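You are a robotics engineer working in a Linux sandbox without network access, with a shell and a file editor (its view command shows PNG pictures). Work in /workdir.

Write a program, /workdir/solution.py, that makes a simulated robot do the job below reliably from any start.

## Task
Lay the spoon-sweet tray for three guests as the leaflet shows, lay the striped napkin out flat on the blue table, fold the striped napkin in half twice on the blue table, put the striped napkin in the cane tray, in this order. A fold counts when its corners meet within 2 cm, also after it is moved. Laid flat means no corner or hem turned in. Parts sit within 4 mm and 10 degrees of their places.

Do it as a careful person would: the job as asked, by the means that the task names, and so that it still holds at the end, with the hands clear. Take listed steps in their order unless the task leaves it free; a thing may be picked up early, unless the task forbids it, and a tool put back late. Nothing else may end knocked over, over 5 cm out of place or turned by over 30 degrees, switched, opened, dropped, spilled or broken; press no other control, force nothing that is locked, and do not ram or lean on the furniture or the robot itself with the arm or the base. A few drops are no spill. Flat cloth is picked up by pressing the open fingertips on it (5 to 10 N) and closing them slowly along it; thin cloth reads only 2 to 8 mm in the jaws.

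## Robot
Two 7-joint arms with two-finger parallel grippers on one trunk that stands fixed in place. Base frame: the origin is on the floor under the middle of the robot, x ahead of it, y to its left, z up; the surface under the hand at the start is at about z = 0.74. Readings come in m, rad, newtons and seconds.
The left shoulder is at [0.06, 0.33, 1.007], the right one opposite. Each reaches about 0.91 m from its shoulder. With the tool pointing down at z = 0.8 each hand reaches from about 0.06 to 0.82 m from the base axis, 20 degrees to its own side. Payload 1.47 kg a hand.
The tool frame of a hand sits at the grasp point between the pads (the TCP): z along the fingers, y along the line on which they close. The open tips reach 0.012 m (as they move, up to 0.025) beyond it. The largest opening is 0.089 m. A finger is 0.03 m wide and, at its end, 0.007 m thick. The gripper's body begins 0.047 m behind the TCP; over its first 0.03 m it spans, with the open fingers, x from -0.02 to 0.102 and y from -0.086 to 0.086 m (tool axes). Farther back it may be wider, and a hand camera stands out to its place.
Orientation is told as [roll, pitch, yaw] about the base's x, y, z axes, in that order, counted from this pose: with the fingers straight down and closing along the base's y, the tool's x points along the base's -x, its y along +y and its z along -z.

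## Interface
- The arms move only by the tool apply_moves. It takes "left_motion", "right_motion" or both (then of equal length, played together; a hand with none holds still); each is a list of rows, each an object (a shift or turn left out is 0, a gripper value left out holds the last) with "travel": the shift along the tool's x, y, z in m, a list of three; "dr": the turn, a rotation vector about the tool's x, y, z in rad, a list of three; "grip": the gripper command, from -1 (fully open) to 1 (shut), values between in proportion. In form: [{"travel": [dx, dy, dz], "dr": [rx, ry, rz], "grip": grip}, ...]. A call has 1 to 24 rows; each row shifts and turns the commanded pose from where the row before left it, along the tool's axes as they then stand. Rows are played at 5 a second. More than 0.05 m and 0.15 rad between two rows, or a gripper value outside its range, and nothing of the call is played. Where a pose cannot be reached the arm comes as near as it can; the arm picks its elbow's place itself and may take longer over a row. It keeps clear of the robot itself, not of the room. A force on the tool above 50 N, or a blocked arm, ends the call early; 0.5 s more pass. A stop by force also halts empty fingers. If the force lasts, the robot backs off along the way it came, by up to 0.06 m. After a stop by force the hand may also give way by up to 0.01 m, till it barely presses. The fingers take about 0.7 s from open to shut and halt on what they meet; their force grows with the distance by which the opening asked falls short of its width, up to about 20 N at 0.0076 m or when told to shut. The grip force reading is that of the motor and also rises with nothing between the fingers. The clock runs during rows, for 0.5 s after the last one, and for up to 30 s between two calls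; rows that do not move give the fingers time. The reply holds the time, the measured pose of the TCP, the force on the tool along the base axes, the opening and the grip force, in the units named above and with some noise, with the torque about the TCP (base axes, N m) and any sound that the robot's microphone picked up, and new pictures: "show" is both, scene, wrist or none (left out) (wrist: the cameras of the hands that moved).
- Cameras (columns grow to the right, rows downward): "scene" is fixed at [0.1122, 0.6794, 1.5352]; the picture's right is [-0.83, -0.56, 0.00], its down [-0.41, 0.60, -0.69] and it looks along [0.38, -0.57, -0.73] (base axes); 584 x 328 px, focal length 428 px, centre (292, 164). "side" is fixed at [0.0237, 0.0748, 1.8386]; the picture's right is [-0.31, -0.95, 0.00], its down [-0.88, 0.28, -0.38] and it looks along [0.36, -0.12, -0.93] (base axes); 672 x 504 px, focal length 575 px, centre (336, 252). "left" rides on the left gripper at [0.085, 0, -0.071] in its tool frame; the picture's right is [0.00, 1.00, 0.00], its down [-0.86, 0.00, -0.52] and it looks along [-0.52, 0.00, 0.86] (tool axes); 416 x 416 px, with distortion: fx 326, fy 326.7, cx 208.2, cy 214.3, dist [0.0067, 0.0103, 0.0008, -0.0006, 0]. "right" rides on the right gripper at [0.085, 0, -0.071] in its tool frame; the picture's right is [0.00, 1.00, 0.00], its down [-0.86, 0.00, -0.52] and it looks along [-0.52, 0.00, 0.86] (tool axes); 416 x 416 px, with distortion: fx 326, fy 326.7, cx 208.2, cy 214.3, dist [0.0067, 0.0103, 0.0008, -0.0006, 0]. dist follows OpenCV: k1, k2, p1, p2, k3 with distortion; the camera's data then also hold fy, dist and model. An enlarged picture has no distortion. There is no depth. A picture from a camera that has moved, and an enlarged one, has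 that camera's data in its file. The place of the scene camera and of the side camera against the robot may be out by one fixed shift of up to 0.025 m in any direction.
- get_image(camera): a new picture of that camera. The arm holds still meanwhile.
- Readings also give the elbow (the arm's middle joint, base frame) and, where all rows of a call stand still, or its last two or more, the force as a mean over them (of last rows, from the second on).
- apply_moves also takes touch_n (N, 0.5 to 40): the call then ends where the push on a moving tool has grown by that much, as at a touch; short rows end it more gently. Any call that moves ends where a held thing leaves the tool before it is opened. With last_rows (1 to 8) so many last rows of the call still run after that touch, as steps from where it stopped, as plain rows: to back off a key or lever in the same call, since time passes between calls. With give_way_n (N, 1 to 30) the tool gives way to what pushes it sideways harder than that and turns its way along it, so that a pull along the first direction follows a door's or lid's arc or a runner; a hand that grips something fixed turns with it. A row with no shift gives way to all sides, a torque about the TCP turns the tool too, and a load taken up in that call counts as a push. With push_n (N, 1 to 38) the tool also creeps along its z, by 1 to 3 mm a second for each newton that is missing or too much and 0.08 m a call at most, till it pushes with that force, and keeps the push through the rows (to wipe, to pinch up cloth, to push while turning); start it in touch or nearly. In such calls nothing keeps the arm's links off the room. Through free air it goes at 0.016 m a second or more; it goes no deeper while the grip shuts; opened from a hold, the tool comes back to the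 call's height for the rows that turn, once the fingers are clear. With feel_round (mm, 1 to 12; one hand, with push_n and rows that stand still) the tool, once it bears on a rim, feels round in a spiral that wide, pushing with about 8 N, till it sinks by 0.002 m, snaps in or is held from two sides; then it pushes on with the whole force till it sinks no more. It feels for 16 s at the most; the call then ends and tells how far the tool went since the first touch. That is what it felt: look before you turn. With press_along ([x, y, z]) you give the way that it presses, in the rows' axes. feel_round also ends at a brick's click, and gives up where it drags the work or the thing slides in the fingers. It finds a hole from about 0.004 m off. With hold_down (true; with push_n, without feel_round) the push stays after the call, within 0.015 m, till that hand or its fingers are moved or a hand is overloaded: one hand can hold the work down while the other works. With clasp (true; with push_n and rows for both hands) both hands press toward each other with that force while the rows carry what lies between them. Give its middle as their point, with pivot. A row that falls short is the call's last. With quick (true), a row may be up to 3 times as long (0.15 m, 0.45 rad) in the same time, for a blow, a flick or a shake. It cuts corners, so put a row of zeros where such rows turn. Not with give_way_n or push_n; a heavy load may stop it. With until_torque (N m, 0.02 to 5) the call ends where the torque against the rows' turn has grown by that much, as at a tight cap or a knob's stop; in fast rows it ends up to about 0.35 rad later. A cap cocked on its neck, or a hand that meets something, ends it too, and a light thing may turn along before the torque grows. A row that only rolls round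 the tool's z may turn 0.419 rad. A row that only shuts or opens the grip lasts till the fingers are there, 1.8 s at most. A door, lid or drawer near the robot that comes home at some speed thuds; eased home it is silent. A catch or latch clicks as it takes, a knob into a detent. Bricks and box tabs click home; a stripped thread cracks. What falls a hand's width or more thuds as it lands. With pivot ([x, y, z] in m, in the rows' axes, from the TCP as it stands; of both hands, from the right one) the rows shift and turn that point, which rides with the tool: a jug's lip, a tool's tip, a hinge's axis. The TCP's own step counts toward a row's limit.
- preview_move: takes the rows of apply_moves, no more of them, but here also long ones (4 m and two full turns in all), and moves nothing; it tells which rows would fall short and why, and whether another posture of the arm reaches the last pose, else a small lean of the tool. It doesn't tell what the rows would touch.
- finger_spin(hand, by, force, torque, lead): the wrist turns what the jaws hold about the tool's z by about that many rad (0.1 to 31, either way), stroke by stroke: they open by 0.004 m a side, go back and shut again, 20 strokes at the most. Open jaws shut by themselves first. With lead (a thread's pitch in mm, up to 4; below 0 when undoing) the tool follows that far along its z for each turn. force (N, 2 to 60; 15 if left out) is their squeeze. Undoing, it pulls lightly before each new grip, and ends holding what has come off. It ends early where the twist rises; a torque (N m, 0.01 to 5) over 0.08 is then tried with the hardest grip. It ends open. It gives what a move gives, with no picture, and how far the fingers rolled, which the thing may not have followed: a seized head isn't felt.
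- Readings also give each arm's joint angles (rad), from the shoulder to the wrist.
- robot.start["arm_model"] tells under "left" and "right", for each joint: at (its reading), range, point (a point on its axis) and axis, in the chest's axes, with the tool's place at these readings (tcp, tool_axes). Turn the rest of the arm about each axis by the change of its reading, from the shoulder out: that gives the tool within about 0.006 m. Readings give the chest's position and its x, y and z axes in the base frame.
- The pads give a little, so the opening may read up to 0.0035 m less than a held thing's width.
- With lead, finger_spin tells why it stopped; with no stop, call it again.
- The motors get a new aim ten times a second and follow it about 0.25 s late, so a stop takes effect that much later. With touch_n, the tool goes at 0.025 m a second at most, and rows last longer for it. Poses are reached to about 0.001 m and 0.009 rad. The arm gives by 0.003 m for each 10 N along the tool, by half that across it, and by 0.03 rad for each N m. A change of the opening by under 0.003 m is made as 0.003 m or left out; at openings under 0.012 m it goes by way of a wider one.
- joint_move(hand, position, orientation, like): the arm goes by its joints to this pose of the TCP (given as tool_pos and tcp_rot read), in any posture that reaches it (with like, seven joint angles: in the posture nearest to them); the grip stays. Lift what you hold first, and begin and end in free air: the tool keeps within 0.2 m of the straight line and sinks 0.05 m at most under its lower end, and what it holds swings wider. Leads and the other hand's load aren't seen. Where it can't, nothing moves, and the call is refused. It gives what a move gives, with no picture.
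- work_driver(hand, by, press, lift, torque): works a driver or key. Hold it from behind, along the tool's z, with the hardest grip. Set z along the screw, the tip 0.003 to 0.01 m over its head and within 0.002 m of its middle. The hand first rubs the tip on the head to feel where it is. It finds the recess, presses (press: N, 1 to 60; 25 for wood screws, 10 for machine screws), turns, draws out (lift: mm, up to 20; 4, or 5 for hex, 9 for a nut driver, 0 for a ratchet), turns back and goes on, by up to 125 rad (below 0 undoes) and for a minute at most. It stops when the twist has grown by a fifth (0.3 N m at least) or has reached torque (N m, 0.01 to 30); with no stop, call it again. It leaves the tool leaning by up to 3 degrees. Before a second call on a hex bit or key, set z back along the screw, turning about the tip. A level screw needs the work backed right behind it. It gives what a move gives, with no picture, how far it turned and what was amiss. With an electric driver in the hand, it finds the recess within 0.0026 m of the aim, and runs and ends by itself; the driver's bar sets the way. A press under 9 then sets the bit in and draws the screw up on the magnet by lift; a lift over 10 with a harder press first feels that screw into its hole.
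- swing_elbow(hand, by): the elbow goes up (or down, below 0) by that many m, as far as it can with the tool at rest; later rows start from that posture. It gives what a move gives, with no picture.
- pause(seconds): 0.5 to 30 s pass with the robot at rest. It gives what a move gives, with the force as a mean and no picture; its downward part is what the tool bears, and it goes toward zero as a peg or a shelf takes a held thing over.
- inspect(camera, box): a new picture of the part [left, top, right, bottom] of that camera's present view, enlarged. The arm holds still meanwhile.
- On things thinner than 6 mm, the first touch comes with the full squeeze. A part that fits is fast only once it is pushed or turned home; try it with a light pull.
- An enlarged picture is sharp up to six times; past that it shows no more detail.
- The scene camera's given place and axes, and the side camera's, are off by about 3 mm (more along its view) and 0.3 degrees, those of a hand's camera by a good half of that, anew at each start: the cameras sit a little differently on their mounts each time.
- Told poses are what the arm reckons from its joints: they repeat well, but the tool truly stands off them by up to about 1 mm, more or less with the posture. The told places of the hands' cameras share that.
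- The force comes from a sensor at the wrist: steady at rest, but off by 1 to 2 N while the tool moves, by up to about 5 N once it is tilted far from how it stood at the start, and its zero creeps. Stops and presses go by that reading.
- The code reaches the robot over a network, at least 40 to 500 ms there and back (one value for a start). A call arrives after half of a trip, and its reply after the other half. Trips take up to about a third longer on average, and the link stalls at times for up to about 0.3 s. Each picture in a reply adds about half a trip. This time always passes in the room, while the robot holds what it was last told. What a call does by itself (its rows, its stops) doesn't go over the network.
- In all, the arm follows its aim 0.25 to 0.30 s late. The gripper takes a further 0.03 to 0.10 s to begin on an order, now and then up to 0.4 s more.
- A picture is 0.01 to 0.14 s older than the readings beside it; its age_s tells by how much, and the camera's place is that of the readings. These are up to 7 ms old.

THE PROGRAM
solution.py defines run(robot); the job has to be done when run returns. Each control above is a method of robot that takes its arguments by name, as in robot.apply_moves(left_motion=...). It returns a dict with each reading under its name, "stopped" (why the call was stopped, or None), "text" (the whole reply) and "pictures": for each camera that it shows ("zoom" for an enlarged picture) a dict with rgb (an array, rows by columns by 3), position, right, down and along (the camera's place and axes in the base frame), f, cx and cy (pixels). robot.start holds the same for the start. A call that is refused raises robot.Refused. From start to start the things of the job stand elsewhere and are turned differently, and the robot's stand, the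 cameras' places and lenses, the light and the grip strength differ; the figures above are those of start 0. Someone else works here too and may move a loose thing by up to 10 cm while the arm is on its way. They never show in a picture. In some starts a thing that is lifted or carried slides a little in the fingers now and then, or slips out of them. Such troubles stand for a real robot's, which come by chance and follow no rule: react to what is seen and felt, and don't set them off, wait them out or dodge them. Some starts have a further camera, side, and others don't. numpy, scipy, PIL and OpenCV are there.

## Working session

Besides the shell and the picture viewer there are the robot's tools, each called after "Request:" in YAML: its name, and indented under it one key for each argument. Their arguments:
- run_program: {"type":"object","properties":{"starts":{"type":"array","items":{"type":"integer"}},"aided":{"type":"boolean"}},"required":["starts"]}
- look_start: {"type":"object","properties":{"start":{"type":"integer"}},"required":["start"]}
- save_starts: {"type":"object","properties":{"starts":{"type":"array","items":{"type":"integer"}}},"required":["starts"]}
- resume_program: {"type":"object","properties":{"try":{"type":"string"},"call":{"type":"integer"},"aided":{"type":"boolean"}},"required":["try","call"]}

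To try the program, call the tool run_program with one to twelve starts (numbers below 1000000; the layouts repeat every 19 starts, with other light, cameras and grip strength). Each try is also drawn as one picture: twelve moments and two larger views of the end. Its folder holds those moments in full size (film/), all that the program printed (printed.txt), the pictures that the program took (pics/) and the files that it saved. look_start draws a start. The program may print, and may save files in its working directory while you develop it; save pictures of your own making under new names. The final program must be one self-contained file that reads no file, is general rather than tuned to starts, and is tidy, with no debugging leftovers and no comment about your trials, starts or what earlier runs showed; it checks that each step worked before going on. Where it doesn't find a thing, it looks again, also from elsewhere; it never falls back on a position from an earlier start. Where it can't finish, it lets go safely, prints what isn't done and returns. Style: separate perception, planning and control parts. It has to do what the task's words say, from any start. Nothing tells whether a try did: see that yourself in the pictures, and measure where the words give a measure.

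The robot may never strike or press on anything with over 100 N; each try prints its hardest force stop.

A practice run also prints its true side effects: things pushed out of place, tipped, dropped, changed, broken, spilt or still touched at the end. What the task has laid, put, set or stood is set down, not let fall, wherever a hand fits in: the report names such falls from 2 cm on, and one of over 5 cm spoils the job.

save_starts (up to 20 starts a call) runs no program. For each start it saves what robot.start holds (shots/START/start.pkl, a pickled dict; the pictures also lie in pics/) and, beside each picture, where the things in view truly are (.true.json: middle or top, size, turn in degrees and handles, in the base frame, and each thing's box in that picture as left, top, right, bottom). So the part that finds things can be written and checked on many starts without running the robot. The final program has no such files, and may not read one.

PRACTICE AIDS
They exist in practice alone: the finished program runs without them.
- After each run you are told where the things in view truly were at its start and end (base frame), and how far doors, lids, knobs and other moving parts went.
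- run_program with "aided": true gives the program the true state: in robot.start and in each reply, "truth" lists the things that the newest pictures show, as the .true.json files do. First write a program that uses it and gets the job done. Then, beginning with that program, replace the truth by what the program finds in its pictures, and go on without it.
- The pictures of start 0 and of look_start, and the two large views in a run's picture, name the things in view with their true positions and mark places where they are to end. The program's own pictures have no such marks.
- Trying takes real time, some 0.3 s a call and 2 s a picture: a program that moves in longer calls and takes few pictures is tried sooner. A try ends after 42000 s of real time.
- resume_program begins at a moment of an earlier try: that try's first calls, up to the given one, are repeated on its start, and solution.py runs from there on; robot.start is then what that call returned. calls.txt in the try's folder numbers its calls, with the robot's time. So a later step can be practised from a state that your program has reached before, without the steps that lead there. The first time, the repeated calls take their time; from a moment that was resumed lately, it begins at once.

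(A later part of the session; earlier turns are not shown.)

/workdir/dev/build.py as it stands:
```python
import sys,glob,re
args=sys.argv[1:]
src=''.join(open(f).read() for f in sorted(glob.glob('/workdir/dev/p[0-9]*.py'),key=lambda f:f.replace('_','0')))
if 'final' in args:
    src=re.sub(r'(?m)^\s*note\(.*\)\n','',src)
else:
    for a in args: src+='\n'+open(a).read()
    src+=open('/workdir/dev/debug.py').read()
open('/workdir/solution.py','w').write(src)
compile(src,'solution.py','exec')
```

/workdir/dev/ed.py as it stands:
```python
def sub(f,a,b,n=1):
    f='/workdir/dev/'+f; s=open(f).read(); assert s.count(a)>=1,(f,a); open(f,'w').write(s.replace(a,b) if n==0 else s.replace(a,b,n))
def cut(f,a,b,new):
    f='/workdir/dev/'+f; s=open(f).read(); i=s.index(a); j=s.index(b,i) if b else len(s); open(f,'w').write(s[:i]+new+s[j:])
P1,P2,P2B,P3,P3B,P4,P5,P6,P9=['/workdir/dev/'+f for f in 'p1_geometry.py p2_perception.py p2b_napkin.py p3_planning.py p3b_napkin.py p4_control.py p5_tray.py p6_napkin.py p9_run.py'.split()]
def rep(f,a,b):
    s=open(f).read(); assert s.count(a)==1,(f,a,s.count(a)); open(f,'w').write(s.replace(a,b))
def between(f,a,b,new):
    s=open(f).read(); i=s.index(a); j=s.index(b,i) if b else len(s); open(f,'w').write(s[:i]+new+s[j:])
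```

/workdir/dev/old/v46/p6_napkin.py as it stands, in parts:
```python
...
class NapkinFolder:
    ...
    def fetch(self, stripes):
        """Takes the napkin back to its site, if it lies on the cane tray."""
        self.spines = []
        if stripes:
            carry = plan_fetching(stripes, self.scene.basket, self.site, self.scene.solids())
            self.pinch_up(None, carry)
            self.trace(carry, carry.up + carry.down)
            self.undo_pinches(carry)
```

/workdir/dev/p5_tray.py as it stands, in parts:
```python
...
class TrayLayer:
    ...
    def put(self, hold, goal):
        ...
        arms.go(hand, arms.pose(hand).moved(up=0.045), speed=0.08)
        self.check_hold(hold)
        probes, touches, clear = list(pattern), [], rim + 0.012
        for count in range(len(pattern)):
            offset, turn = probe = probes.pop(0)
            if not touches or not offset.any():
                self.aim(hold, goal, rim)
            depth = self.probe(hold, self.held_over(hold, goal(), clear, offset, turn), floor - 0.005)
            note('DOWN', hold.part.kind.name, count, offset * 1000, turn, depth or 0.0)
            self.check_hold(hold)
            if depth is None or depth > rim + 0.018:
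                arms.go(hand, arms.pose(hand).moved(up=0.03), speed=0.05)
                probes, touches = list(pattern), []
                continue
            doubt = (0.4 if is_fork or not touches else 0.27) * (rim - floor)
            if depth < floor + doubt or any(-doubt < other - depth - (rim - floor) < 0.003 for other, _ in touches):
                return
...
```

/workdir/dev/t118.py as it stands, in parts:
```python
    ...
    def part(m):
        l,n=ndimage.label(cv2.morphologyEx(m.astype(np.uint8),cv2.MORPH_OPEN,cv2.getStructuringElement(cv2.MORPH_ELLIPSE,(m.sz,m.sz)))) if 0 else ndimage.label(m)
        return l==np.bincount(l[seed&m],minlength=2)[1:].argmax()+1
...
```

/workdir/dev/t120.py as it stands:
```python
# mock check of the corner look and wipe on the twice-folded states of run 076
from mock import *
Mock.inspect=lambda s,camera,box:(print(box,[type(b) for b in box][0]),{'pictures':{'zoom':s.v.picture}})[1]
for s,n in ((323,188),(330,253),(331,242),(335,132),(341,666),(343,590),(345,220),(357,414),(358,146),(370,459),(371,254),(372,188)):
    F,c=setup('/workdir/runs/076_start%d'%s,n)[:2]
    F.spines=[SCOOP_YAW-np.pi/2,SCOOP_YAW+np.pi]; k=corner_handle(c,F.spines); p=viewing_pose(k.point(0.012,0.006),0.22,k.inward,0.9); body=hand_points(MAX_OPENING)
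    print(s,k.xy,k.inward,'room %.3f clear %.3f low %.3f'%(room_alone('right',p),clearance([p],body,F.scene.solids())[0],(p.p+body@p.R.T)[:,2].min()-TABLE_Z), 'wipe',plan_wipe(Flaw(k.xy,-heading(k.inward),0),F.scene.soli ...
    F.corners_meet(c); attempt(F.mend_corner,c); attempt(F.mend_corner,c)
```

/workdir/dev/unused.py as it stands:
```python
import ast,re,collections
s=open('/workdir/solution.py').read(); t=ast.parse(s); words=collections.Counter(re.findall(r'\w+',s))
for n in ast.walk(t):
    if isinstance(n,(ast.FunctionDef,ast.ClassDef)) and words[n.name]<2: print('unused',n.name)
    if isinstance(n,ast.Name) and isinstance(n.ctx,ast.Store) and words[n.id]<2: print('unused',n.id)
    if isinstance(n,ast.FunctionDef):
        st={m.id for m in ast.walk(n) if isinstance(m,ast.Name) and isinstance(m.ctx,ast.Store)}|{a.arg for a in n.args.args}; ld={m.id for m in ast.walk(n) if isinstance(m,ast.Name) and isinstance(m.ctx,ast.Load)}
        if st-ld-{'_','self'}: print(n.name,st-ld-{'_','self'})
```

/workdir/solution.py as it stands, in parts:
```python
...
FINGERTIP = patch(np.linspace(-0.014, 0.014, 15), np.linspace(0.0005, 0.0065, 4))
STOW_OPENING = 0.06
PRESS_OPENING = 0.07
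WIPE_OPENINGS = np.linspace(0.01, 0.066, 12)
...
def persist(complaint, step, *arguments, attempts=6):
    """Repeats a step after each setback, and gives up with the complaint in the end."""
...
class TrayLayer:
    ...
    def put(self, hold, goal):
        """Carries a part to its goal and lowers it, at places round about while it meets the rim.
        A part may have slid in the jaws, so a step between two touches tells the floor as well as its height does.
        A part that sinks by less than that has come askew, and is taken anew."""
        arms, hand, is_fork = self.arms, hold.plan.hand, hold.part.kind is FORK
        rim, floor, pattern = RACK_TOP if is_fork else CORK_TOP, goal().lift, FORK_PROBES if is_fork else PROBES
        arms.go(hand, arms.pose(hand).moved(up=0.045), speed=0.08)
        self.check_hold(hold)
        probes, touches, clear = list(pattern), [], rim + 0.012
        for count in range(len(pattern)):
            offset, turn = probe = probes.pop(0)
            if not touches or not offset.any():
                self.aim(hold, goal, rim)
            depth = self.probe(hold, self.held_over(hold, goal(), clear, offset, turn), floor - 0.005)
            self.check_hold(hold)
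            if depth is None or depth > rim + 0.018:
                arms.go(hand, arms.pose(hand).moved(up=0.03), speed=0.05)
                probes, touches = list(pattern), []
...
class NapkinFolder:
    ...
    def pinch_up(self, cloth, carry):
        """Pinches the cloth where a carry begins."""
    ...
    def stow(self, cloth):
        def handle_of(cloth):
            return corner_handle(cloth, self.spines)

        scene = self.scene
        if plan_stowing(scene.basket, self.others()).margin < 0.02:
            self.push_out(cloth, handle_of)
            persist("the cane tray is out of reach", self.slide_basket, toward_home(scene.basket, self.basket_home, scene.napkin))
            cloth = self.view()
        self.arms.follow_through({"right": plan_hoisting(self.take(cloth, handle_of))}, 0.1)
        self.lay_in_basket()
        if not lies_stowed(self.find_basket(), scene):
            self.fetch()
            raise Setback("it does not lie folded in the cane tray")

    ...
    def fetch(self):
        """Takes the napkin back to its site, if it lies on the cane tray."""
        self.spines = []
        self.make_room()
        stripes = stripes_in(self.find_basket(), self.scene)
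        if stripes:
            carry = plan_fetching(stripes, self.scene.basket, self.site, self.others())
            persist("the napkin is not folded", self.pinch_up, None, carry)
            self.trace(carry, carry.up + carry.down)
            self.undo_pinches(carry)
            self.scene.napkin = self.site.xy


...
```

```bash
cd /workdir/dev && cat > e4.py <<'EOF'
from ed import *
rep(P3B,'STOW_OPENING = 0.06\n','')
rep(P5,'for count in range(len(pattern)):','for _ in pattern:')
rep(P5,"hold.part.kind.name, count, offset","hold.part.kind.name, offset")
rep(P6,'''            self.fetch()
''','''            persist("the napkin is not folded", self.fetch)
''')
rep(P6,'''            persist("the napkin is not folded", self.pinch_up, None, carry)
''','''            self.pinch_up(None, carry)
''')
EOF
PYTHONPATH=. python e4.py; OMP_NUM_THREADS=1 python mock.py 2>&1 | tail -8 | cut -c1-150; OMP_NUM_THREADS=1 python t120.py 2>&1 | tail -5 | cut -c1-150; python build.py final && python unused.py; cp ../solution.py old/final_081.py && mkdir -p old/v53 && cp p[0-9]*.py old/v53/; diff old/final_080.py old/final_081.py
```

```text
SCOOP 0.0
SCOOP 0.0
SCOOP 0.0
stow Setback the jaws missed it
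PINCH r4.0 0.026565307569161534 Style(opening=0.05, push=10, cover=1.0, inset=0.0, turn=0.0)
RIM 0.004 [0.05 0.05]
SITE [ 0.488 -0.096] -1.1102230246251565e-16
ok
372 [ 0.4056 -0.4054] -1.9243381520378586 room 0.072 clear 1.000 low 0.089 wipe 0.019075947904728913
[143, 149, 273, 279] <class 'int'>
GAP 21.6 2
WIPE right Flaw(xy=array([ 0.4056, -0.4054]), outward=array([0.3462, 0.9382]), depth=0.0) 0.019075947904728913
TURN right 0.0 0.013193332993874757
910c910
<     face, outline = places[main_part(ndimage.distance_transform_edt(plain) * cell > 0.001)], places[cloth]
---
>     face = places[main_part(ndimage.distance_transform_edt(plain) * cell > 0.001)]
912a913,914
>     skyline = places[cloth.argmax(0), np.arange(cloth.shape[1])][cloth.any(0)]
>     peaks = skyline[skyline[:, 1] == ndimage.maximum_filter(skyline[:, 1], 13)]
914c916
<             *outline[(outline @ heading(np.pi / 2 + np.linspace(-0.22, 0.22, 5))).argmax(0)]]
---
>             *(peak for peak in peaks if dist(peak, peaks[peaks[:, 1].argmax()]) < 0.021)]
1131d1132
< STOW_OPENING = 0.06
1277c1278,1279
<         return (min(*(reach_margin("right", end) for end in ends), 0.04) - 0.03 * abs(unit(pose.xy - basket.xy) @ turn2(np.pi / 2) @ unit(shift))
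---
>         leverage = abs(unit(pose.xy - basket.xy) @ turn2(np.pi / 2) @ unit(shift))
>         return (min(*(reach_margin("right", end) for end in ends), 0.04) - 0.03 * leverage
1636,1637c1638,1639
<     return [scoop_pose(handle.point(inward, height), handle.inward, SCOOP_LEAN, SCOOP_OPENING) for inward, height in
<             ((-0.022, 0.07), (-0.022, -0.045), (under, -0.045), (under, -0.002), (under + 0.0028, handle.heave), (handle.bite, SCOOP_HEIGHT))]
---
>     way = (-0.022, 0.07), (-0.022, -0.045), (under, -0.045), (under, -0.002), (under + 0.0028, handle.heave), (handle.bite, SCOOP_HEIGHT)
>     return [scoop_pose(handle.point(inward, height), handle.inward, SCOOP_LEAN, SCOOP_OPENING) for inward, height in way]
2238c2240
<         for count in range(len(pattern)):
---
>         for _ in pattern:
2604c2606
<             self.fetch()
---
>             persist("the napkin is not folded", self.fetch)
2651,2652c2653,2654
<         pose = self.arms.pose("right")
<         self.arms.go("right", *(pose.moved(-back * unit(pose.lean), up) for back, up in ((0.022, 0.012), (0.05, 0.03), (0.06, 0.08))), speed=0.06)
---
>         pose, way_out = self.arms.pose("right"), ((0.022, 0.012), (0.05, 0.03), (0.06, 0.08))
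>         self.arms.go("right", *(pose.moved(-back * unit(pose.lean), up) for back, up in way_out), speed=0.06)
2658,2659c2660,2661
<         pose = arms.pose("right")
<         hanging = Thing(Kind("napkin", (0.1, 0.025), 0.0, HANGING_DIAGONAL + 0.03), pose.xy, pose.yaw, pose.height - HANGING_DIAGONAL - 0.03)
---
>         pose, length = arms.pose("right"), HANGING_DIAGONAL + 0.03
>         hanging = Thing(Kind("napkin", (0.1, 0.025), 0.0, length), pose.xy, pose.yaw, pose.height - length)
2672c2674
<             persist("the napkin is not folded", self.pinch_up, None, carry)
---
>             self.pinch_up(None, carry)
```

Request:
run_program:
  starts: [386,387,388,389,390,391,392,393,394,395,396,397]

```text
start 386: the program ran to its end; ended at 1181 s after 523 calls; force stops 0; side effects: none; picture: runs/081_start386/film.png
truly, at the start (base frame, m): serving tray middle [0.587, 0.133, 0.761], turned 97.0 degrees; guest glass middle [0.51, 0.386, 0.778], turned 23.0 degrees; sweet dish middle [0.587, 0.474, 0.756], turned -128.0 degrees; sweet fork middle [0.392, 0.166, 0.8], turned -74.0 degrees; guest glass middle [0.688, 0.409, 0.778], turned 110.0 degrees; sweet dish middle [0.481, 0.522, 0.756], turned 177.0 degrees; sweet fork middle [0.398, 0.143, 0.8], turned -74.0 degrees; guest glass middle [0.674, 0.533, 0.778], turned 107.0 degrees; sweet dish middle [0.406, 0.371, 0.756], turned 119.0 degrees; sweet fork middle [0.41, 0.121, 0.8], turned -74.0 degrees; fig sweet jar middle [0.358, -0.063, 0.774], turned -71.0 degrees; striped napkin middle [0.524, -0.186, 0.754], its own corners [[0.444, -0.099, 0.741], [0.47, -0.148, 0.741], [0.615, -0.259, 0.741], [0.63, -0.158, 0.741]], 31% lying open; blue table top [0.705, 0.0, 0.74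], turned 90.0 degrees; cane tray top [0.61, -0.466, 0.745], turned 111.0 degrees; fork block middle [0.401, 0.143, 0.757], turned -74.0 degrees
truly, at the end (base frame, m): serving tray middle [0.587, 0.133, 0.761], turned 97.0 degrees; guest glass middle [0.548, 0.153, 0.786], turned -18.0 degrees; sweet dish middle [0.626, 0.097, 0.764], turned 175.0 degrees; sweet fork middle [0.609, 0.259, 0.808], turned 97.0 degrees; guest glass middle [0.556, 0.087, 0.786], turned 55.0 degrees; sweet dish middle [0.634, 0.033, 0.764], turned 109.0 degrees; sweet fork middle [0.615, 0.212, 0.808], turned -83.0 degrees; guest glass middle [0.565, 0.023, 0.786], turned 35.0 degrees; sweet dish middle [0.616, 0.162, 0.764], turned 71.0 degrees; sweet fork middle [0.612, 0.236, 0.808], turned -83.0 degrees; fig sweet jar middle [0.538, 0.228, 0.782], turned -28.0 degrees; striped napkin middle [0.608, -0.474, 0.749], its own corners [[0.57, -0.559, 0.746], [0.572, -0.557, 0.747], [0.572, -0.559, 0.751], [0.579, -0.558, 0.746]], 26% lying open; blue table top [0.705, 0.0, 0.74], turned 90.0 degrees; cane tray top [0.61, -0.466, 0.745], turned 112.0 degrees

start 387: the program ran to its end; ended at 1690 s after 739 calls; force stops 0; side effects: none; picture: runs/081_start387/film.png
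truly, at the start (base frame, m): serving tray middle [0.59, 0.126, 0.761], turned -176.0 degrees; guest glass middle [0.709, 0.383, 0.778], turned 109.0 degrees; sweet dish middle [0.377, 0.187, 0.756], turned -134.0 degrees; sweet fork middle [0.383, 0.074, 0.8], turned -92.0 degrees; guest glass middle [0.629, 0.423, 0.778], turned 74.0 degrees; sweet dish middle [0.421, 0.289, 0.756], turned -155.0 degrees; sweet fork middle [0.382, 0.05, 0.8], turned -92.0 degrees; guest glass middle [0.513, 0.368, 0.778], turned 163.0 degrees; sweet dish middle [0.415, 0.507, 0.756], turned -98.0 degrees; sweet fork middle [0.387, 0.026, 0.8], turned -92.0 degrees; fig sweet jar middle [0.395, -0.078, 0.774], turned 94.0 degrees; striped napkin middle [0.574, -0.196, 0.755], its own corners [[0.484, -0.122, 0.743], [0.498, -0.165, 0.741], [0.663, -0.242, 0.741], [0.672, -0.146, 0.741]], 31% lying open; blue table top [0.705, 0.0, 0.74], turned 90.0 degrees; cane tray top [0.516, -0.434, 0.745], turned 68.0 degrees; fork block middle [0.385, 0.05, 0.757], turned -92.0 degrees; cane tray middle [0.516, -0.434, 0.751], turned -112.0 degrees
truly, at the end (base frame, m): serving tray middle [0.59, 0.126, 0.761], turned -176.0 degrees; guest glass middle [0.633, 0.093, 0.786], turned 84.0 degrees; sweet dish middle [0.562, 0.159, 0.764], turned -145.0 degrees; sweet fork middle [0.488, 0.157, 0.808], turned -176.0 degrees; guest glass middle [0.698, 0.098, 0.786], turned 43.0 degrees; sweet dish middle [0.628, 0.163, 0.764], turned 174.0 degrees; sweet fork middle [0.512, 0.159, 0.808], turned 4.0 degrees; guest glass middle [0.567, 0.089, 0.786], turned 131.0 degrees; sweet dish middle [0.692, 0.169, 0.764], turned -158.0 degrees; sweet fork middle [0.465, 0.155, 0.808], turned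 4.0 degrees; fig sweet jar middle [0.494, 0.083, 0.782], turned 113.0 degrees; striped napkin middle [0.51, -0.438, 0.748], its own corners [[0.424, -0.47, 0.751], [0.426, -0.473, 0.751], [0.428, -0.474, 0.754], [0.428, -0.474, 0.75]], 27% lying open; blue table top [0.705, 0.0, 0.74], turned 90.0 degrees; cane tray top [0.516, -0.435, 0.745], turned 69.0 degrees

start 388: the program ran to its end; ended at 2753 s after 1148 calls; force stops 0; side effects: none; picture: runs/081_start388/film.png
truly, at the start (base frame, m): serving tray middle [0.651, 0.208, 0.761], turned 82.0 degrees; guest glass middle [0.498, 0.275, 0.778], turned -64.0 degrees; sweet dish middle [0.383, 0.398, 0.756], turned -40.0 degrees; sweet fork middle [0.391, 0.26, 0.8], turned -105.0 degrees; guest glass middle [0.53, 0.426, 0.778], turned 120.0 degrees; sweet dish middle [0.522, 0.55, 0.756], turned -108.0 degrees; sweet fork middle [0.385, 0.236, 0.8], turned -105.0 degrees; guest glass middle [0.625, 0.441, 0.778], turned -11.0 degrees; sweet dish middle [0.485, 0.098, 0.756], turned -71.0 degrees; sweet fork middle [0.384, 0.212, 0.8], turned -105.0 degrees; fig sweet jar middle [0.729, 0.46, 0.774], turned -23.0 degrees; striped napkin middle [0.568, -0.094, 0.754], its own corners [[0.496, 0.002, 0.741], [0.505, -0.051, 0.741], [0.653, -0.157, 0.741], [0.675, -0.054, 0.741]], 32% lying open; blue table top [0.705, 0.1, 0.74], turned 90.0 degrees; cane tray top [0.46, -0.329, 0.745], turned 80.0 degrees; fork block middle [0.388, 0.236, 0.757], turned -105.0 degrees; cane tray middle [0.46, -0.329, 0.751], turned -100.0 degrees
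truly, at the end (base frame, m): serving tray middle [0.651, 0.208, 0.761], turned 82.0 degrees; guest glass middle [0.62, 0.239, 0.786], turned -112.0 degrees; sweet dish middle [0.681, 0.163, 0.764], turned -15.0 degrees; sweet fork middle [0.699, 0.301, 0.808], turned -98.0 degrees; guest glass middle [0.602, 0.109, 0.786], turned 42.0 degrees; sweet dish middle [0.672, 0.099, 0.764], turned 169.0 degrees; sweet fork middle [0.701, 0.325, 0.808], turned 82.0 degrees; guest glass middle [0.611, 0.174, 0.786], turned -88.0 degrees; sweet dish middle [0.689, 0.229, 0.764], turned -99.0 degrees; sweet fork middle [0.695, 0.277, 0.808], turned 82.0 degrees; fig sweet jar middle [0.629, 0.311, 0.782], turned -36.0 degrees; striped napkin middle [0.454, -0.335, 0.749], its own corners [[0.383, -0.386, 0.759], [0.379, -0.385, 0.749], [0.379, -0.388, 0.748], [0.384, -0.39, 0.746]], 26% lying open; blue table top [0.705, 0.1, 0.74], turned 90.0 degrees; cane tray top [0.459, -0.33, 0.745], turned 81.0 degrees

start 389: the program ran to its end; ended at 1369 s after 585 calls; force stops 0; side effects: none; picture: runs/081_start389/film.png
truly, at the start (base frame, m): serving tray middle [0.475, 0.11, 0.761], turned 83.0 degrees; guest glass middle [0.462, 0.503, 0.778], turned -168.0 degrees; sweet dish middle [0.505, 0.406, 0.756], turned -30.0 degrees; sweet fork middle [0.335, 0.031, 0.8], turned -97.0 degrees; guest glass middle [0.293, 0.155, 0.778], turned 68.0 degrees; sweet dish middle [0.29, 0.471, 0.756], turned 27.0 degrees; sweet fork middle [0.333, 0.007, 0.8], turned -97.0 degrees; guest glass middle [0.613, 0.295, 0.778], turned -95.0 degrees; sweet dish middle [0.257, 0.045, 0.756], turned -92.0 degrees; sweet fork middle [0.335, -0.017, 0.8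], turned -97.0 degrees; fig sweet jar middle [0.344, 0.361, 0.774], turned -122.0 degrees; striped napkin middle [0.466, -0.163, 0.755], its own corners [[0.364, -0.108, 0.741], [0.402, -0.15, 0.741], [0.569, -0.194, 0.741], [0.53, -0.083, 0.741]], 31% lying open; blue table top [0.555, 0.0, 0.74], turned 90.0 degrees; cane tray top [0.455, -0.472, 0.745], turned 126.0 degrees; leaflet middle [0.767, 0.158, 0.873], turned -94.0 degrees; fork block middle [0.335, 0.007, 0.757], turned -97.0 degrees
truly, at the end (base frame, m): serving tray middle [0.475, 0.11, 0.761], turned 83.0 degrees; guest glass middle [0.427, 0.01, 0.786], turned 101.0 degrees; sweet dish middle [0.504, 0.066, 0.764], turned -97.0 degrees; sweet fork middle [0.525, 0.205, 0.808], turned 83.0 degrees; guest glass middle [0.443, 0.14, 0.786], turned 51.0 degrees; sweet dish middle [0.495, 0.003, 0.764], turned -60.0 degrees; sweet fork middle [0.522, 0.18, 0.808], turned -97.0 degrees; guest glass middle [0.434, 0.074, 0.786], turned -157.0 degrees; sweet dish middle [0.512, 0.131, 0.764], turned -74.0 degrees; sweet fork middle [0.527, 0.227, 0.808], turned -97.0 degrees; fig sweet jar middle [0.451, 0.215, 0.782], turned -143.0 degrees; striped napkin middle [0.456, -0.478, 0.748], its own corners [[0.439, -0.568, 0.748], [0.439, -0.565, 0.749], [0.445, -0.565, 0.752], [0.443, -0.572, 0.747]], 27% lying open; blue table top [0.555, 0.0, 0.74], turned 90.0 degrees; cane tray top [0.455, -0.473, 0.745], turned 126.0 degrees; cane tray middle [0.455, -0.473, 0.751], turned -54.0 degrees

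start 390: the program ran to its end; ended at 1861 s after 808 calls; force stops 0; side effects: none; picture: runs/081_start390/film.png
truly, at the start (base frame, m): serving tray middle [0.49, 0.172, 0.761], turned 93.0 degrees; guest glass middle [0.345, 0.267, 0.778], turned -20.0 degrees; sweet dish middle [0.253, 0.487, 0.756], turned -87.0 degrees; sweet fork middle [0.326, 0.16, 0.8], turned -77.0 degrees; guest glass middle [0.366, 0.458, 0.778], turned -129.0 degrees; sweet dish middle [0.245, 0.258, 0.756], turned 72.0 degrees; sweet fork middle [0.332, 0.136, 0.8], turned -77.0 degrees; guest glass middle [0.669, 0.42, 0.778], turned 86.0 degrees; sweet dish middle [0.242, -0.049, 0.756], turned 64.0 degrees; sweet fork middle [0.342, 0.114, 0.8], turned -77.0 degrees; fig sweet jar middle [0.339, -0.063, 0.774], turned 80.0 degrees; striped napkin middle [0.462, -0.177, 0.755], its own corners [[0.355, -0.131, 0.741], [0.386, -0.174, 0.741], [0.557, -0.199, 0.741], [0.511, -0.081, 0.741]], 32% lying open; blue table top [0.555, 0.0, 0.74], turned 90.0 degrees; cane tray top [0.312, -0.42, 0.745], turned 85.0 degrees; fork block middle [0.334, 0.137, 0.757], turned -77.0 degrees; leaflet middle [0.756, 0.09, 0.873], turned -87.0 degrees
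truly, at the end (base frame, m): serving tray middle [0.49, 0.172, 0.761], turned 93.0 degrees; guest glass middle [0.454, 0.194, 0.786], turned -69.0 degrees; sweet dish middle [0.531, 0.067, 0.764], turned -175.0 degrees; sweet fork middle [0.522, 0.296, 0.808], turned 93.0 degrees; guest glass middle [0.46, 0.066, 0.786], turned 155.0 degrees; sweet dish middle [0.523, 0.197, 0.764], turned 140.0 degrees; sweet fork middle [0.524, 0.249, 0.808], turned -87.0 degrees; guest glass middle [0.456, 0.129, 0.786], turned 19.0 degrees; sweet dish middle [0.525, 0.134, 0.764], turned 82.0 degrees; sweet fork middle [0.522, 0.272, 0.808], turned -87.0 degrees; fig sweet jar middle [0.448, 0.268, 0.782], turned 128.0 degrees; striped napkin middle [0.309, -0.426, 0.748], its own corners [[0.241, -0.481, 0.758], [0.236, -0.478, 0.749], [0.236, -0.485, 0.747], [0.238, -0.486, 0.746]], 27% lying open; blue table top [0.555, 0.0, 0.74], turned 90.0 degrees; cane tray top [0.311, -0.421, 0.745], turned 84.0 degrees; cane tray middle [0.311, -0.421, 0.751], turned -96.0 degrees

start 391: the program ran to its end; ended at 2409 s after 1099 calls; force stops 0; side effects: none; picture: runs/081_start391/film.png
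truly, at the start (base frame, m): serving tray middle [0.482, 0.072, 0.761], turned 94.0 degrees; guest glass middle [0.336, 0.218, 0.778], turned 171.0 degrees; sweet dish middle [0.223, 0.32, 0.756], turned 101.0 degrees; sweet fork middle [0.287, -0.017, 0.8], turned -121.0 degrees; guest glass middle [0.441, 0.291, 0.778], turned -178.0 degrees; sweet dish middle [0.2, 0.152, 0.756], turned 153.0 degrees; sweet fork middle [0.275, -0.037, 0.8], turned -121.0 degrees; guest glass middle [0.612, 0.31, 0.778], turned 138.0 degrees; sweet dish middle [0.249, -0.154, 0.756], turned 73.0 degrees; sweet fork middle [0.267, -0.061, 0.8], turned -121.0 degrees; fig sweet jar middle [0.335, 0.07, 0.774], turned -103.0 degrees; striped napkin middle [0.431, -0.24, 0.755], its own corners [[0.339, -0.176, 0.741], [0.362, -0.22, 0.741], [0.525, -0.277, 0.741], [0.466, -0.127, 0.741]], 35% lying open; blue table top [0.555, -0.1, 0.74], turned 90.0 degrees; cane tray top [0.342, -0.549, 0.745], turned 101.0 degrees; leaflet middle [0.734, 0.01, 0.873], turned -100.0 degrees; fork block middle [0.277, -0.039, 0.757], turned -121.0 degrees
truly, at the end (base frame, m): serving tray middle [0.482, 0.072, 0.761], turned 94.0 degrees; guest glass middle [0.445, 0.095, 0.786], turned 149.0 degrees; sweet dish middle [0.523, -0.031, 0.764], turned 155.0 degrees; sweet fork middle [0.513, 0.174, 0.808], turned 94.0 degrees; guest glass middle [0.45, 0.03, 0.786], turned 130.0 degrees; sweet dish middle [0.515, 0.1, 0.764], turned 137.0 degrees; sweet fork middle [0.515, 0.15, 0.808], turned -86.0 degrees; guest glass middle [0.454, -0.035, 0.786], turned 83.0 degrees; sweet dish middle [0.52, 0.036, 0.764], turned 96.0 degrees; sweet fork middle [0.512, 0.197, 0.808], turned -86.0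 degrees; fig sweet jar middle [0.441, 0.171, 0.782], turned -75.0 degrees; striped napkin middle [0.34, -0.552, 0.749], its own corners [[0.286, -0.629, 0.757], [0.291, -0.625, 0.746], [0.289, -0.624, 0.75], [0.289, -0.626, 0.751]], 26% lying open; blue table top [0.555, -0.1, 0.74], turned 90.0 degrees; cane tray top [0.341, -0.545, 0.745], turned 101.0 degrees; cane tray middle [0.341, -0.545, 0.751], turned -79.0 degrees

start 392: the program ran to its end; ended at 2781 s after 1166 calls; force stops 0; side effects: none; picture: runs/081_start392/film.png
truly, at the start (base frame, m): serving tray middle [0.576, 0.188, 0.761], turned -91.0 degrees; guest glass middle [0.486, 0.5, 0.778], turned 63.0 degrees; sweet dish middle [0.655, 0.618, 0.756], turned 164.0 degrees; sweet fork middle [0.331, 0.151, 0.8], turned -97.0 degrees; guest glass middle [0.347, 0.513, 0.778], turned -124.0 degrees; sweet dish middle [0.445, 0.377, 0.756], turned -93.0 degrees; sweet fork middle [0.328, 0.127, 0.8], turned -97.0 degrees; guest glass middle [0.449, 0.246, 0.778], turned 61.0 degrees; sweet dish middle [0.355, 0.366, 0.756], turned 163.0 degrees; sweet fork middle [0.33, 0.103, 0.8], turned -97.0 degrees; fig sweet jar middle [0.441, 0.144, 0.774], turned -108.0 degrees; striped napkin middle [0.508, -0.042, 0.756], its own corners [[0.399, 0.0, 0.741], [0.44, -0.036, 0.741], [0.592, -0.049, 0.741], [0.527, 0.047, 0.769]], 33% lying open; blue table top [0.655, 0.1, 0.74], turned 90.0 degrees; cane tray top [0.416, -0.315, 0.745], turned 100.0 degrees; fork block middle [0.331, 0.127, 0.757], turned -97.0 degrees; cane tray middle [0.416, -0.315, 0.751], turned -80.0 degrees
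truly, at the end (base frame, m): serving tray middle [0.576, 0.188, 0.761], turned -91.0 degrees; guest glass middle [0.612, 0.227, 0.786], turned -19.0 degrees; sweet dish middle [0.546, 0.294, 0.764], turned 86.0 degrees; sweet fork middle [0.539, 0.089, 0.808], turned 89.0 degrees; guest glass middle [0.615, 0.292, 0.786], turned 147.0 degrees; sweet dish middle [0.542, 0.164, 0.764], turned -149.0 degrees; sweet fork middle [0.539, 0.065, 0.808], turned -91.0 degrees; guest glass middle [0.612, 0.162, 0.786], turned 24.0 degrees; sweet dish middle [0.543, 0.229, 0.764], turned 106.0 degrees; sweet fork middle [0.538, 0.113, 0.808], turned -91.0 degrees; fig sweet jar middle [0.609, 0.087, 0.782], turned -103.0 degrees; striped napkin middle [0.409, -0.323, 0.749], its own corners [[0.358, -0.396, 0.754], [0.365, -0.397, 0.754], [0.355, -0.398, 0.756], [0.355, -0.395, 0.755]], 26% lying open; blue table top [0.655, 0.1, 0.74], turned 90.0 degrees; cane tray top [0.414, -0.315, 0.745], turned 99.0 degrees

start 393: the program ran to its end; ended at 1601 s after 753 calls; force stops 0; side effects: none; picture: runs/081_start393/film.png
truly, at the start (base frame, m): serving tray middle [0.46, 0.054, 0.761], turned -85.0 degrees; guest glass middle [0.29, 0.212, 0.778], turned -11.0 degrees; sweet dish middle [0.356, 0.381, 0.756], turned 0.0 degrees; sweet fork middle [0.235, -0.066, 0.8], turned -67.0 degrees; guest glass middle [0.612, 0.421, 0.778], turned -18.0 degrees; sweet dish middle [0.515, 0.477, 0.756], turned 86.0 degrees; sweet fork middle [0.244, -0.088, 0.8], turned -67.0 degrees; guest glass middle [0.473, 0.35, 0.778], turned 53.0 degrees; sweet dish middle [0.299, 0.076, 0.756], turned 1.0 degrees; sweet fork middle [0.258, -0.109,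 0.8], turned -67.0 degrees; fig sweet jar middle [0.387, 0.279, 0.774], turned -122.0 degrees; striped napkin middle [0.386, -0.23, 0.754], its own corners [[0.285, -0.172, 0.742], [0.305, -0.214, 0.741], [0.479, -0.256, 0.741], [0.47, -0.152, 0.741]], 31% lying open; blue table top [0.555, -0.05, 0.74], turned 90.0 degrees; cane tray top [0.404, -0.491, 0.745], turned 56.0 degrees; fork block middle [0.246, -0.087, 0.757], turned -67.0 degrees
truly, at the end (base frame, m): serving tray middle [0.46, 0.054, 0.761], turned -85.0 degrees; guest glass middle [0.498, 0.031, 0.786], turned -25.0 degrees; sweet dish middle [0.423, 0.089, 0.764], turned -58.0 degrees; sweet fork middle [0.429, -0.024, 0.808], turned -85.0 degrees; guest glass middle [0.487, 0.161, 0.786], turned -83.0 degrees; sweet dish middle [0.416, 0.154, 0.764], turned 21.0 degrees; sweet fork middle [0.438, -0.072, 0.808], turned -85.0 degrees; guest glass middle [0.492, 0.097, 0.786], turned 11.0 degrees; sweet dish middle [0.428, 0.026, 0.764], turned 0.0 degrees; sweet fork middle [0.435, -0.047, 0.808], turned -85.0 degrees; fig sweet jar middle [0.505, -0.043, 0.782], turned -151.0 degrees; striped napkin middle [0.4, -0.495, 0.748], its own corners [[0.309, -0.509, 0.746], [0.311, -0.507, 0.747], [0.311, -0.506, 0.751], [0.311, -0.515, 0.746]], 27% lying open; blue table top [0.555, -0.05, 0.74], turned 90.0 degrees; cane tray top [0.406, -0.489, 0.745], turned 55.0 degrees; cane tray middle [0.406, -0.489, 0.751], turned -125.0 degrees

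start 394: the program ran to its end; ended at 3650 s after 1467 calls; force stops 0; side effects: none; picture: runs/081_start394/film.png
truly, at the start (base frame, m): serving tray middle [0.49, 0.22, 0.761], turned -82.0 degrees; guest glass middle [0.334, 0.264, 0.778], turned 159.0 degrees; sweet dish middle [0.371, 0.656, 0.756], turned -76.0 degrees; sweet fork middle [0.226, 0.169, 0.8], turned -67.0 degrees; guest glass middle [0.384, 0.421, 0.778], turned -19.0 degrees; sweet dish middle [0.293, 0.362, 0.756], turned 50.0 degrees; sweet fork middle [0.236, 0.147, 0.8], turned -67.0 degrees; guest glass middle [0.479, 0.512, 0.778], turned -142.0 degrees; sweet dish middle [0.255, 0.276, 0.756], turned -90.0 degrees; sweet fork middle [0.25, 0.127, 0.8], turned -67.0 degrees; fig sweet jar middle [0.352, 0.046, 0.774], turned 79.0 degrees; striped napkin middle [0.408, -0.04, 0.755], its own corners [[0.292, -0.006, 0.747], [0.336, -0.038, 0.741], [0.518, -0.048, 0.741], [0.461, 0.059, 0.741]], 33% lying open; blue table top [0.555, 0.1, 0.74], turned 90.0 degrees; cane tray top [0.317, -0.27, 0.745], turned 84.0 degrees; leaflet middle [0.757, 0.227, 0.873], turned -100.0 degrees; fork block middle [0.238, 0.148, 0.757], turned -67.0 degrees
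truly, at the end (base frame, m): serving tray middle [0.49, 0.22, 0.761], turned -82.0 degrees; guest glass middle [0.529, 0.199, 0.786], turned 138.0 degrees; sweet dish middle [0.441, 0.319, 0.764], turned -163.0 degrees; sweet fork middle [0.466, 0.142, 0.808], turned 98.0 degrees; guest glass middle [0.52, 0.264, 0.786], turned -87.0 degrees; sweet dish middle [0.45, 0.256, 0.764], turned -81.0 degrees; sweet fork middle [0.473, 0.094, 0.808], turned -82.0 degrees; guest glass middle [0.51, 0.329, 0.786], turned 140.0 degrees; sweet dish middle [0.46, 0.191, 0.764], turned 158.0 degrees; sweet fork middle [0.47, 0.118, 0.808], turned -82.0 degrees; fig sweet jar middle [0.54, 0.127, 0.782], turned 103.0 degrees; striped napkin middle [0.315, -0.272, 0.748], its own corners [[0.245, -0.332, 0.746], [0.244, -0.329, 0.753], [0.242, -0.334, 0.756], [0.256, -0.327, 0.752]], 26% lying open; blue table top [0.555, 0.1, 0.74], turned 90.0 degrees; cane tray top [0.317, -0.27, 0.745], turned 84.0 degrees

start 395: the program ran to its end; ended at 1096 s after 563 calls; force stops 0; side effects: none; picture: runs/081_start395/film.png
truly, at the start (base frame, m): serving tray middle [0.658, 0.056, 0.761], turned -92.0 degrees; guest glass middle [0.807, 0.348, 0.778], turned -80.0 degrees; sweet dish middle [0.539, 0.336, 0.756], turned 100.0 degrees; sweet fork middle [0.41, 0.04, 0.8], turned -93.0 degrees; guest glass middle [0.536, 0.435, 0.778], turned 32.0 degrees; sweet dish middle [0.484, 0.045, 0.756], turned 100.0 degrees; sweet fork middle [0.408, 0.016, 0.8], turned -93.0 degrees; guest glass middle [0.484, 0.209, 0.778], turned -150.0 degrees; sweet dish middle [0.387, 0.223, 0.756], turned 50.0 degrees; sweet fork middle [0.413, -0.008, 0.8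], turned -93.0 degrees; fig sweet jar middle [0.619, 0.304, 0.774], turned 93.0 degrees; striped napkin middle [0.548, -0.224, 0.755], its own corners [[0.434, -0.187, 0.741], [0.478, -0.226, 0.741], [0.643, -0.228, 0.741], [0.606, -0.13, 0.741]], 31% lying open; blue table top [0.705, -0.05, 0.74], turned 90.0 degrees; cane tray top [0.561, -0.462, 0.745], turned 94.0 degrees; fork block middle [0.411, 0.016, 0.757], turned -93.0 degrees
truly, at the end (base frame, m): serving tray middle [0.659, 0.056, 0.761], turned -92.0 degrees; guest glass middle [0.696, 0.094, 0.786], turned -146.0 degrees; sweet dish middle [0.626, 0.097, 0.764], turned 49.0 degrees; sweet fork middle [0.617, -0.041, 0.808], turned -92.0 degrees; guest glass middle [0.698, 0.161, 0.786], turned -44.0 degrees; sweet dish middle [0.624, 0.033, 0.764], turned 73.0 degrees; sweet fork middle [0.618, -0.017, 0.808], turned -92.0 degrees; guest glass middle [0.693, 0.029, 0.786], turned 119.0 degrees; sweet dish middle [0.628, 0.163, 0.764], turned 18.0 degrees; sweet fork middle [0.616, -0.065, 0.808], turned 89.0 degrees; fig sweet jar middle [0.692, -0.044, 0.782], turned 96.0 degrees; striped napkin middle [0.561, -0.468, 0.748], its own corners [[0.498, -0.538, 0.75], [0.509, -0.539, 0.756], [0.5, -0.536, 0.746], [0.501, -0.534, 0.75]], 26% lying open; blue table top [0.705, -0.05, 0.74], turned 90.0 degrees; cane tray top [0.564, -0.462, 0.745], turned 93.0 degrees

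start 396: the program ran to its end; ended at 1260 s after 619 calls; force stops 0; side effects: none; picture: runs/081_start396/film.png
truly, at the start (base frame, m): serving tray middle [0.589, 0.185, 0.761], turned -93.0 degrees; guest glass middle [0.452, 0.305, 0.778], turned 138.0 degrees; sweet dish middle [0.389, 0.423, 0.756], turned 8.0 degrees; sweet fork middle [0.329, 0.05, 0.8], turned -51.0 degrees; guest glass middle [0.692, 0.42, 0.778], turned 90.0 degrees; sweet dish middle [0.332, 0.333, 0.756], turned -60.0 degrees; sweet fork middle [0.344, 0.031, 0.8], turned -51.0 degrees; guest glass middle [0.484, 0.424, 0.778], turned -129.0 degrees; sweet dish middle [0.37, 0.182, 0.756], turned -125.0 degrees; sweet fork middle [0.364, 0.016, 0.8], turned -51.0 degrees; fig sweet jar middle [0.46, 0.071, 0.774], turned 23.0 degrees; striped napkin middle [0.529, -0.149, 0.756], its own corners [[0.44, -0.086, 0.741], [0.468, -0.131, 0.741], [0.629, -0.192, 0.741], [0.577, -0.061, 0.741]], 31% lying open; blue table top [0.655, 0.05, 0.74], turned 90.0 degrees; cane tray top [0.509, -0.385, 0.745], turned 120.0 degrees; fork block middle [0.346, 0.033, 0.757], turned -51.0 degrees; cane tray middle [0.509, -0.385, 0.751], turned -60.0 degrees
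truly, at the end (base frame, m): serving tray middle [0.589, 0.185, 0.761], turned -93.0 degrees; guest glass middle [0.625, 0.159, 0.786], turned 95.0 degrees; sweet dish middle [0.559, 0.291, 0.764], turned -61.0 degrees; sweet fork middle [0.547, 0.113, 0.808], turned -93.0 degrees; guest glass middle [0.626, 0.225, 0.786], turned 17.0 degrees; sweet dish middle [0.558, 0.225, 0.764], turned -113.0 degrees; sweet fork middle [0.549, 0.064, 0.808], turned -93.0 degrees; guest glass middle [0.63, 0.289, 0.786], turned 157.0 degrees; sweet dish middle [0.554, 0.16, 0.764], turned -157.0 degrees; sweet fork middle [0.551, 0.087, 0.808], turned -93.0 degrees; fig sweet jar middle [0.62, 0.083, 0.782], turned 36.0 degrees; striped napkin middle [0.508, -0.394, 0.748], its own corners [[0.484, -0.482, 0.752], [0.491, -0.481, 0.746], [0.482, -0.48, 0.749], [0.475, -0.481, 0.75]], 27% lying open; blue table top [0.655, 0.05, 0.74], turned 90.0 degrees; cane tray top [0.507, -0.386, 0.745], turned 120.0 degrees

start 397: the program ran to its end; ended at 1758 s after 798 calls; force stops 0; side effects: none; picture: runs/081_start397/film.png
truly, at the start (base frame, m): serving tray middle [0.507, 0.156, 0.761], turned -95.0 degrees; guest glass middle [0.638, 0.519, 0.778], turned -131.0 degrees; sweet dish middle [0.284, 0.322, 0.756], turned -142.0 degrees; sweet fork middle [0.256, 0.06, 0.8], turned -107.0 degrees; guest glass middle [0.552, 0.442, 0.778], turned 3.0 degrees; sweet dish middle [0.427, 0.437, 0.756], turned -121.0 degrees; sweet fork middle [0.249, 0.037, 0.8], turned -107.0 degrees; guest glass middle [0.383, 0.543, 0.778], turned 5.0 degrees; sweet dish middle [0.269, 0.227, 0.756], turned 175.0 degrees; sweet fork middle [0.247, 0.013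, 0.8], turned -107.0 degrees; fig sweet jar middle [0.368, 0.13, 0.774], turned 1.0 degrees; striped napkin middle [0.403, -0.171, 0.755], its own corners [[0.322, -0.084, 0.741], [0.347, -0.137, 0.741], [0.49, -0.233, 0.741], [0.5, -0.122, 0.741]], 31% lying open; blue table top [0.555, 0.0, 0.74], turned 90.0 degrees; cane tray top [0.397, -0.445, 0.745], turned 77.0 degrees; leaflet middle [0.745, 0.095, 0.873], turned -90.0 degrees; fork block middle [0.251, 0.036, 0.757], turned -107.0 degrees
truly, at the end (base frame, m): serving tray middle [0.506, 0.156, 0.761], turned -95.0 degrees; guest glass middle [0.546, 0.193, 0.786], turned 144.0 degrees; sweet dish middle [0.476, 0.199, 0.764], turned -167.0 degrees; sweet fork middle [0.464, 0.061, 0.808], turned 85.0 degrees; guest glass middle [0.541, 0.127, 0.786], turned -62.0 degrees; sweet dish middle [0.483, 0.263, 0.764], turned 170.0 degrees; sweet fork middle [0.462, 0.037, 0.808], turned -95.0 degrees; guest glass middle [0.553, 0.259, 0.786], turned -96.0 degrees; sweet dish middle [0.469, 0.136, 0.764], turned 149.0 degrees; sweet fork middle [0.466, 0.085, 0.808], turned -95.0 degrees; fig sweet jar middle [0.533, 0.053, 0.782], turned 5.0 degrees; striped napkin middle [0.391, -0.45, 0.748], its own corners [[0.314, -0.496, 0.746], [0.325, -0.488, 0.749], [0.314, -0.498, 0.76], [0.314, -0.502, 0.746]], 27% lying open; blue table top [0.555, 0.0, 0.74], turned 90.0 degrees; cane tray top [0.395, -0.446, 0.745], turned 77.0 degrees; cane tray middle [0.395, -0.446, 0.751], turned -103.0 degrees
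```

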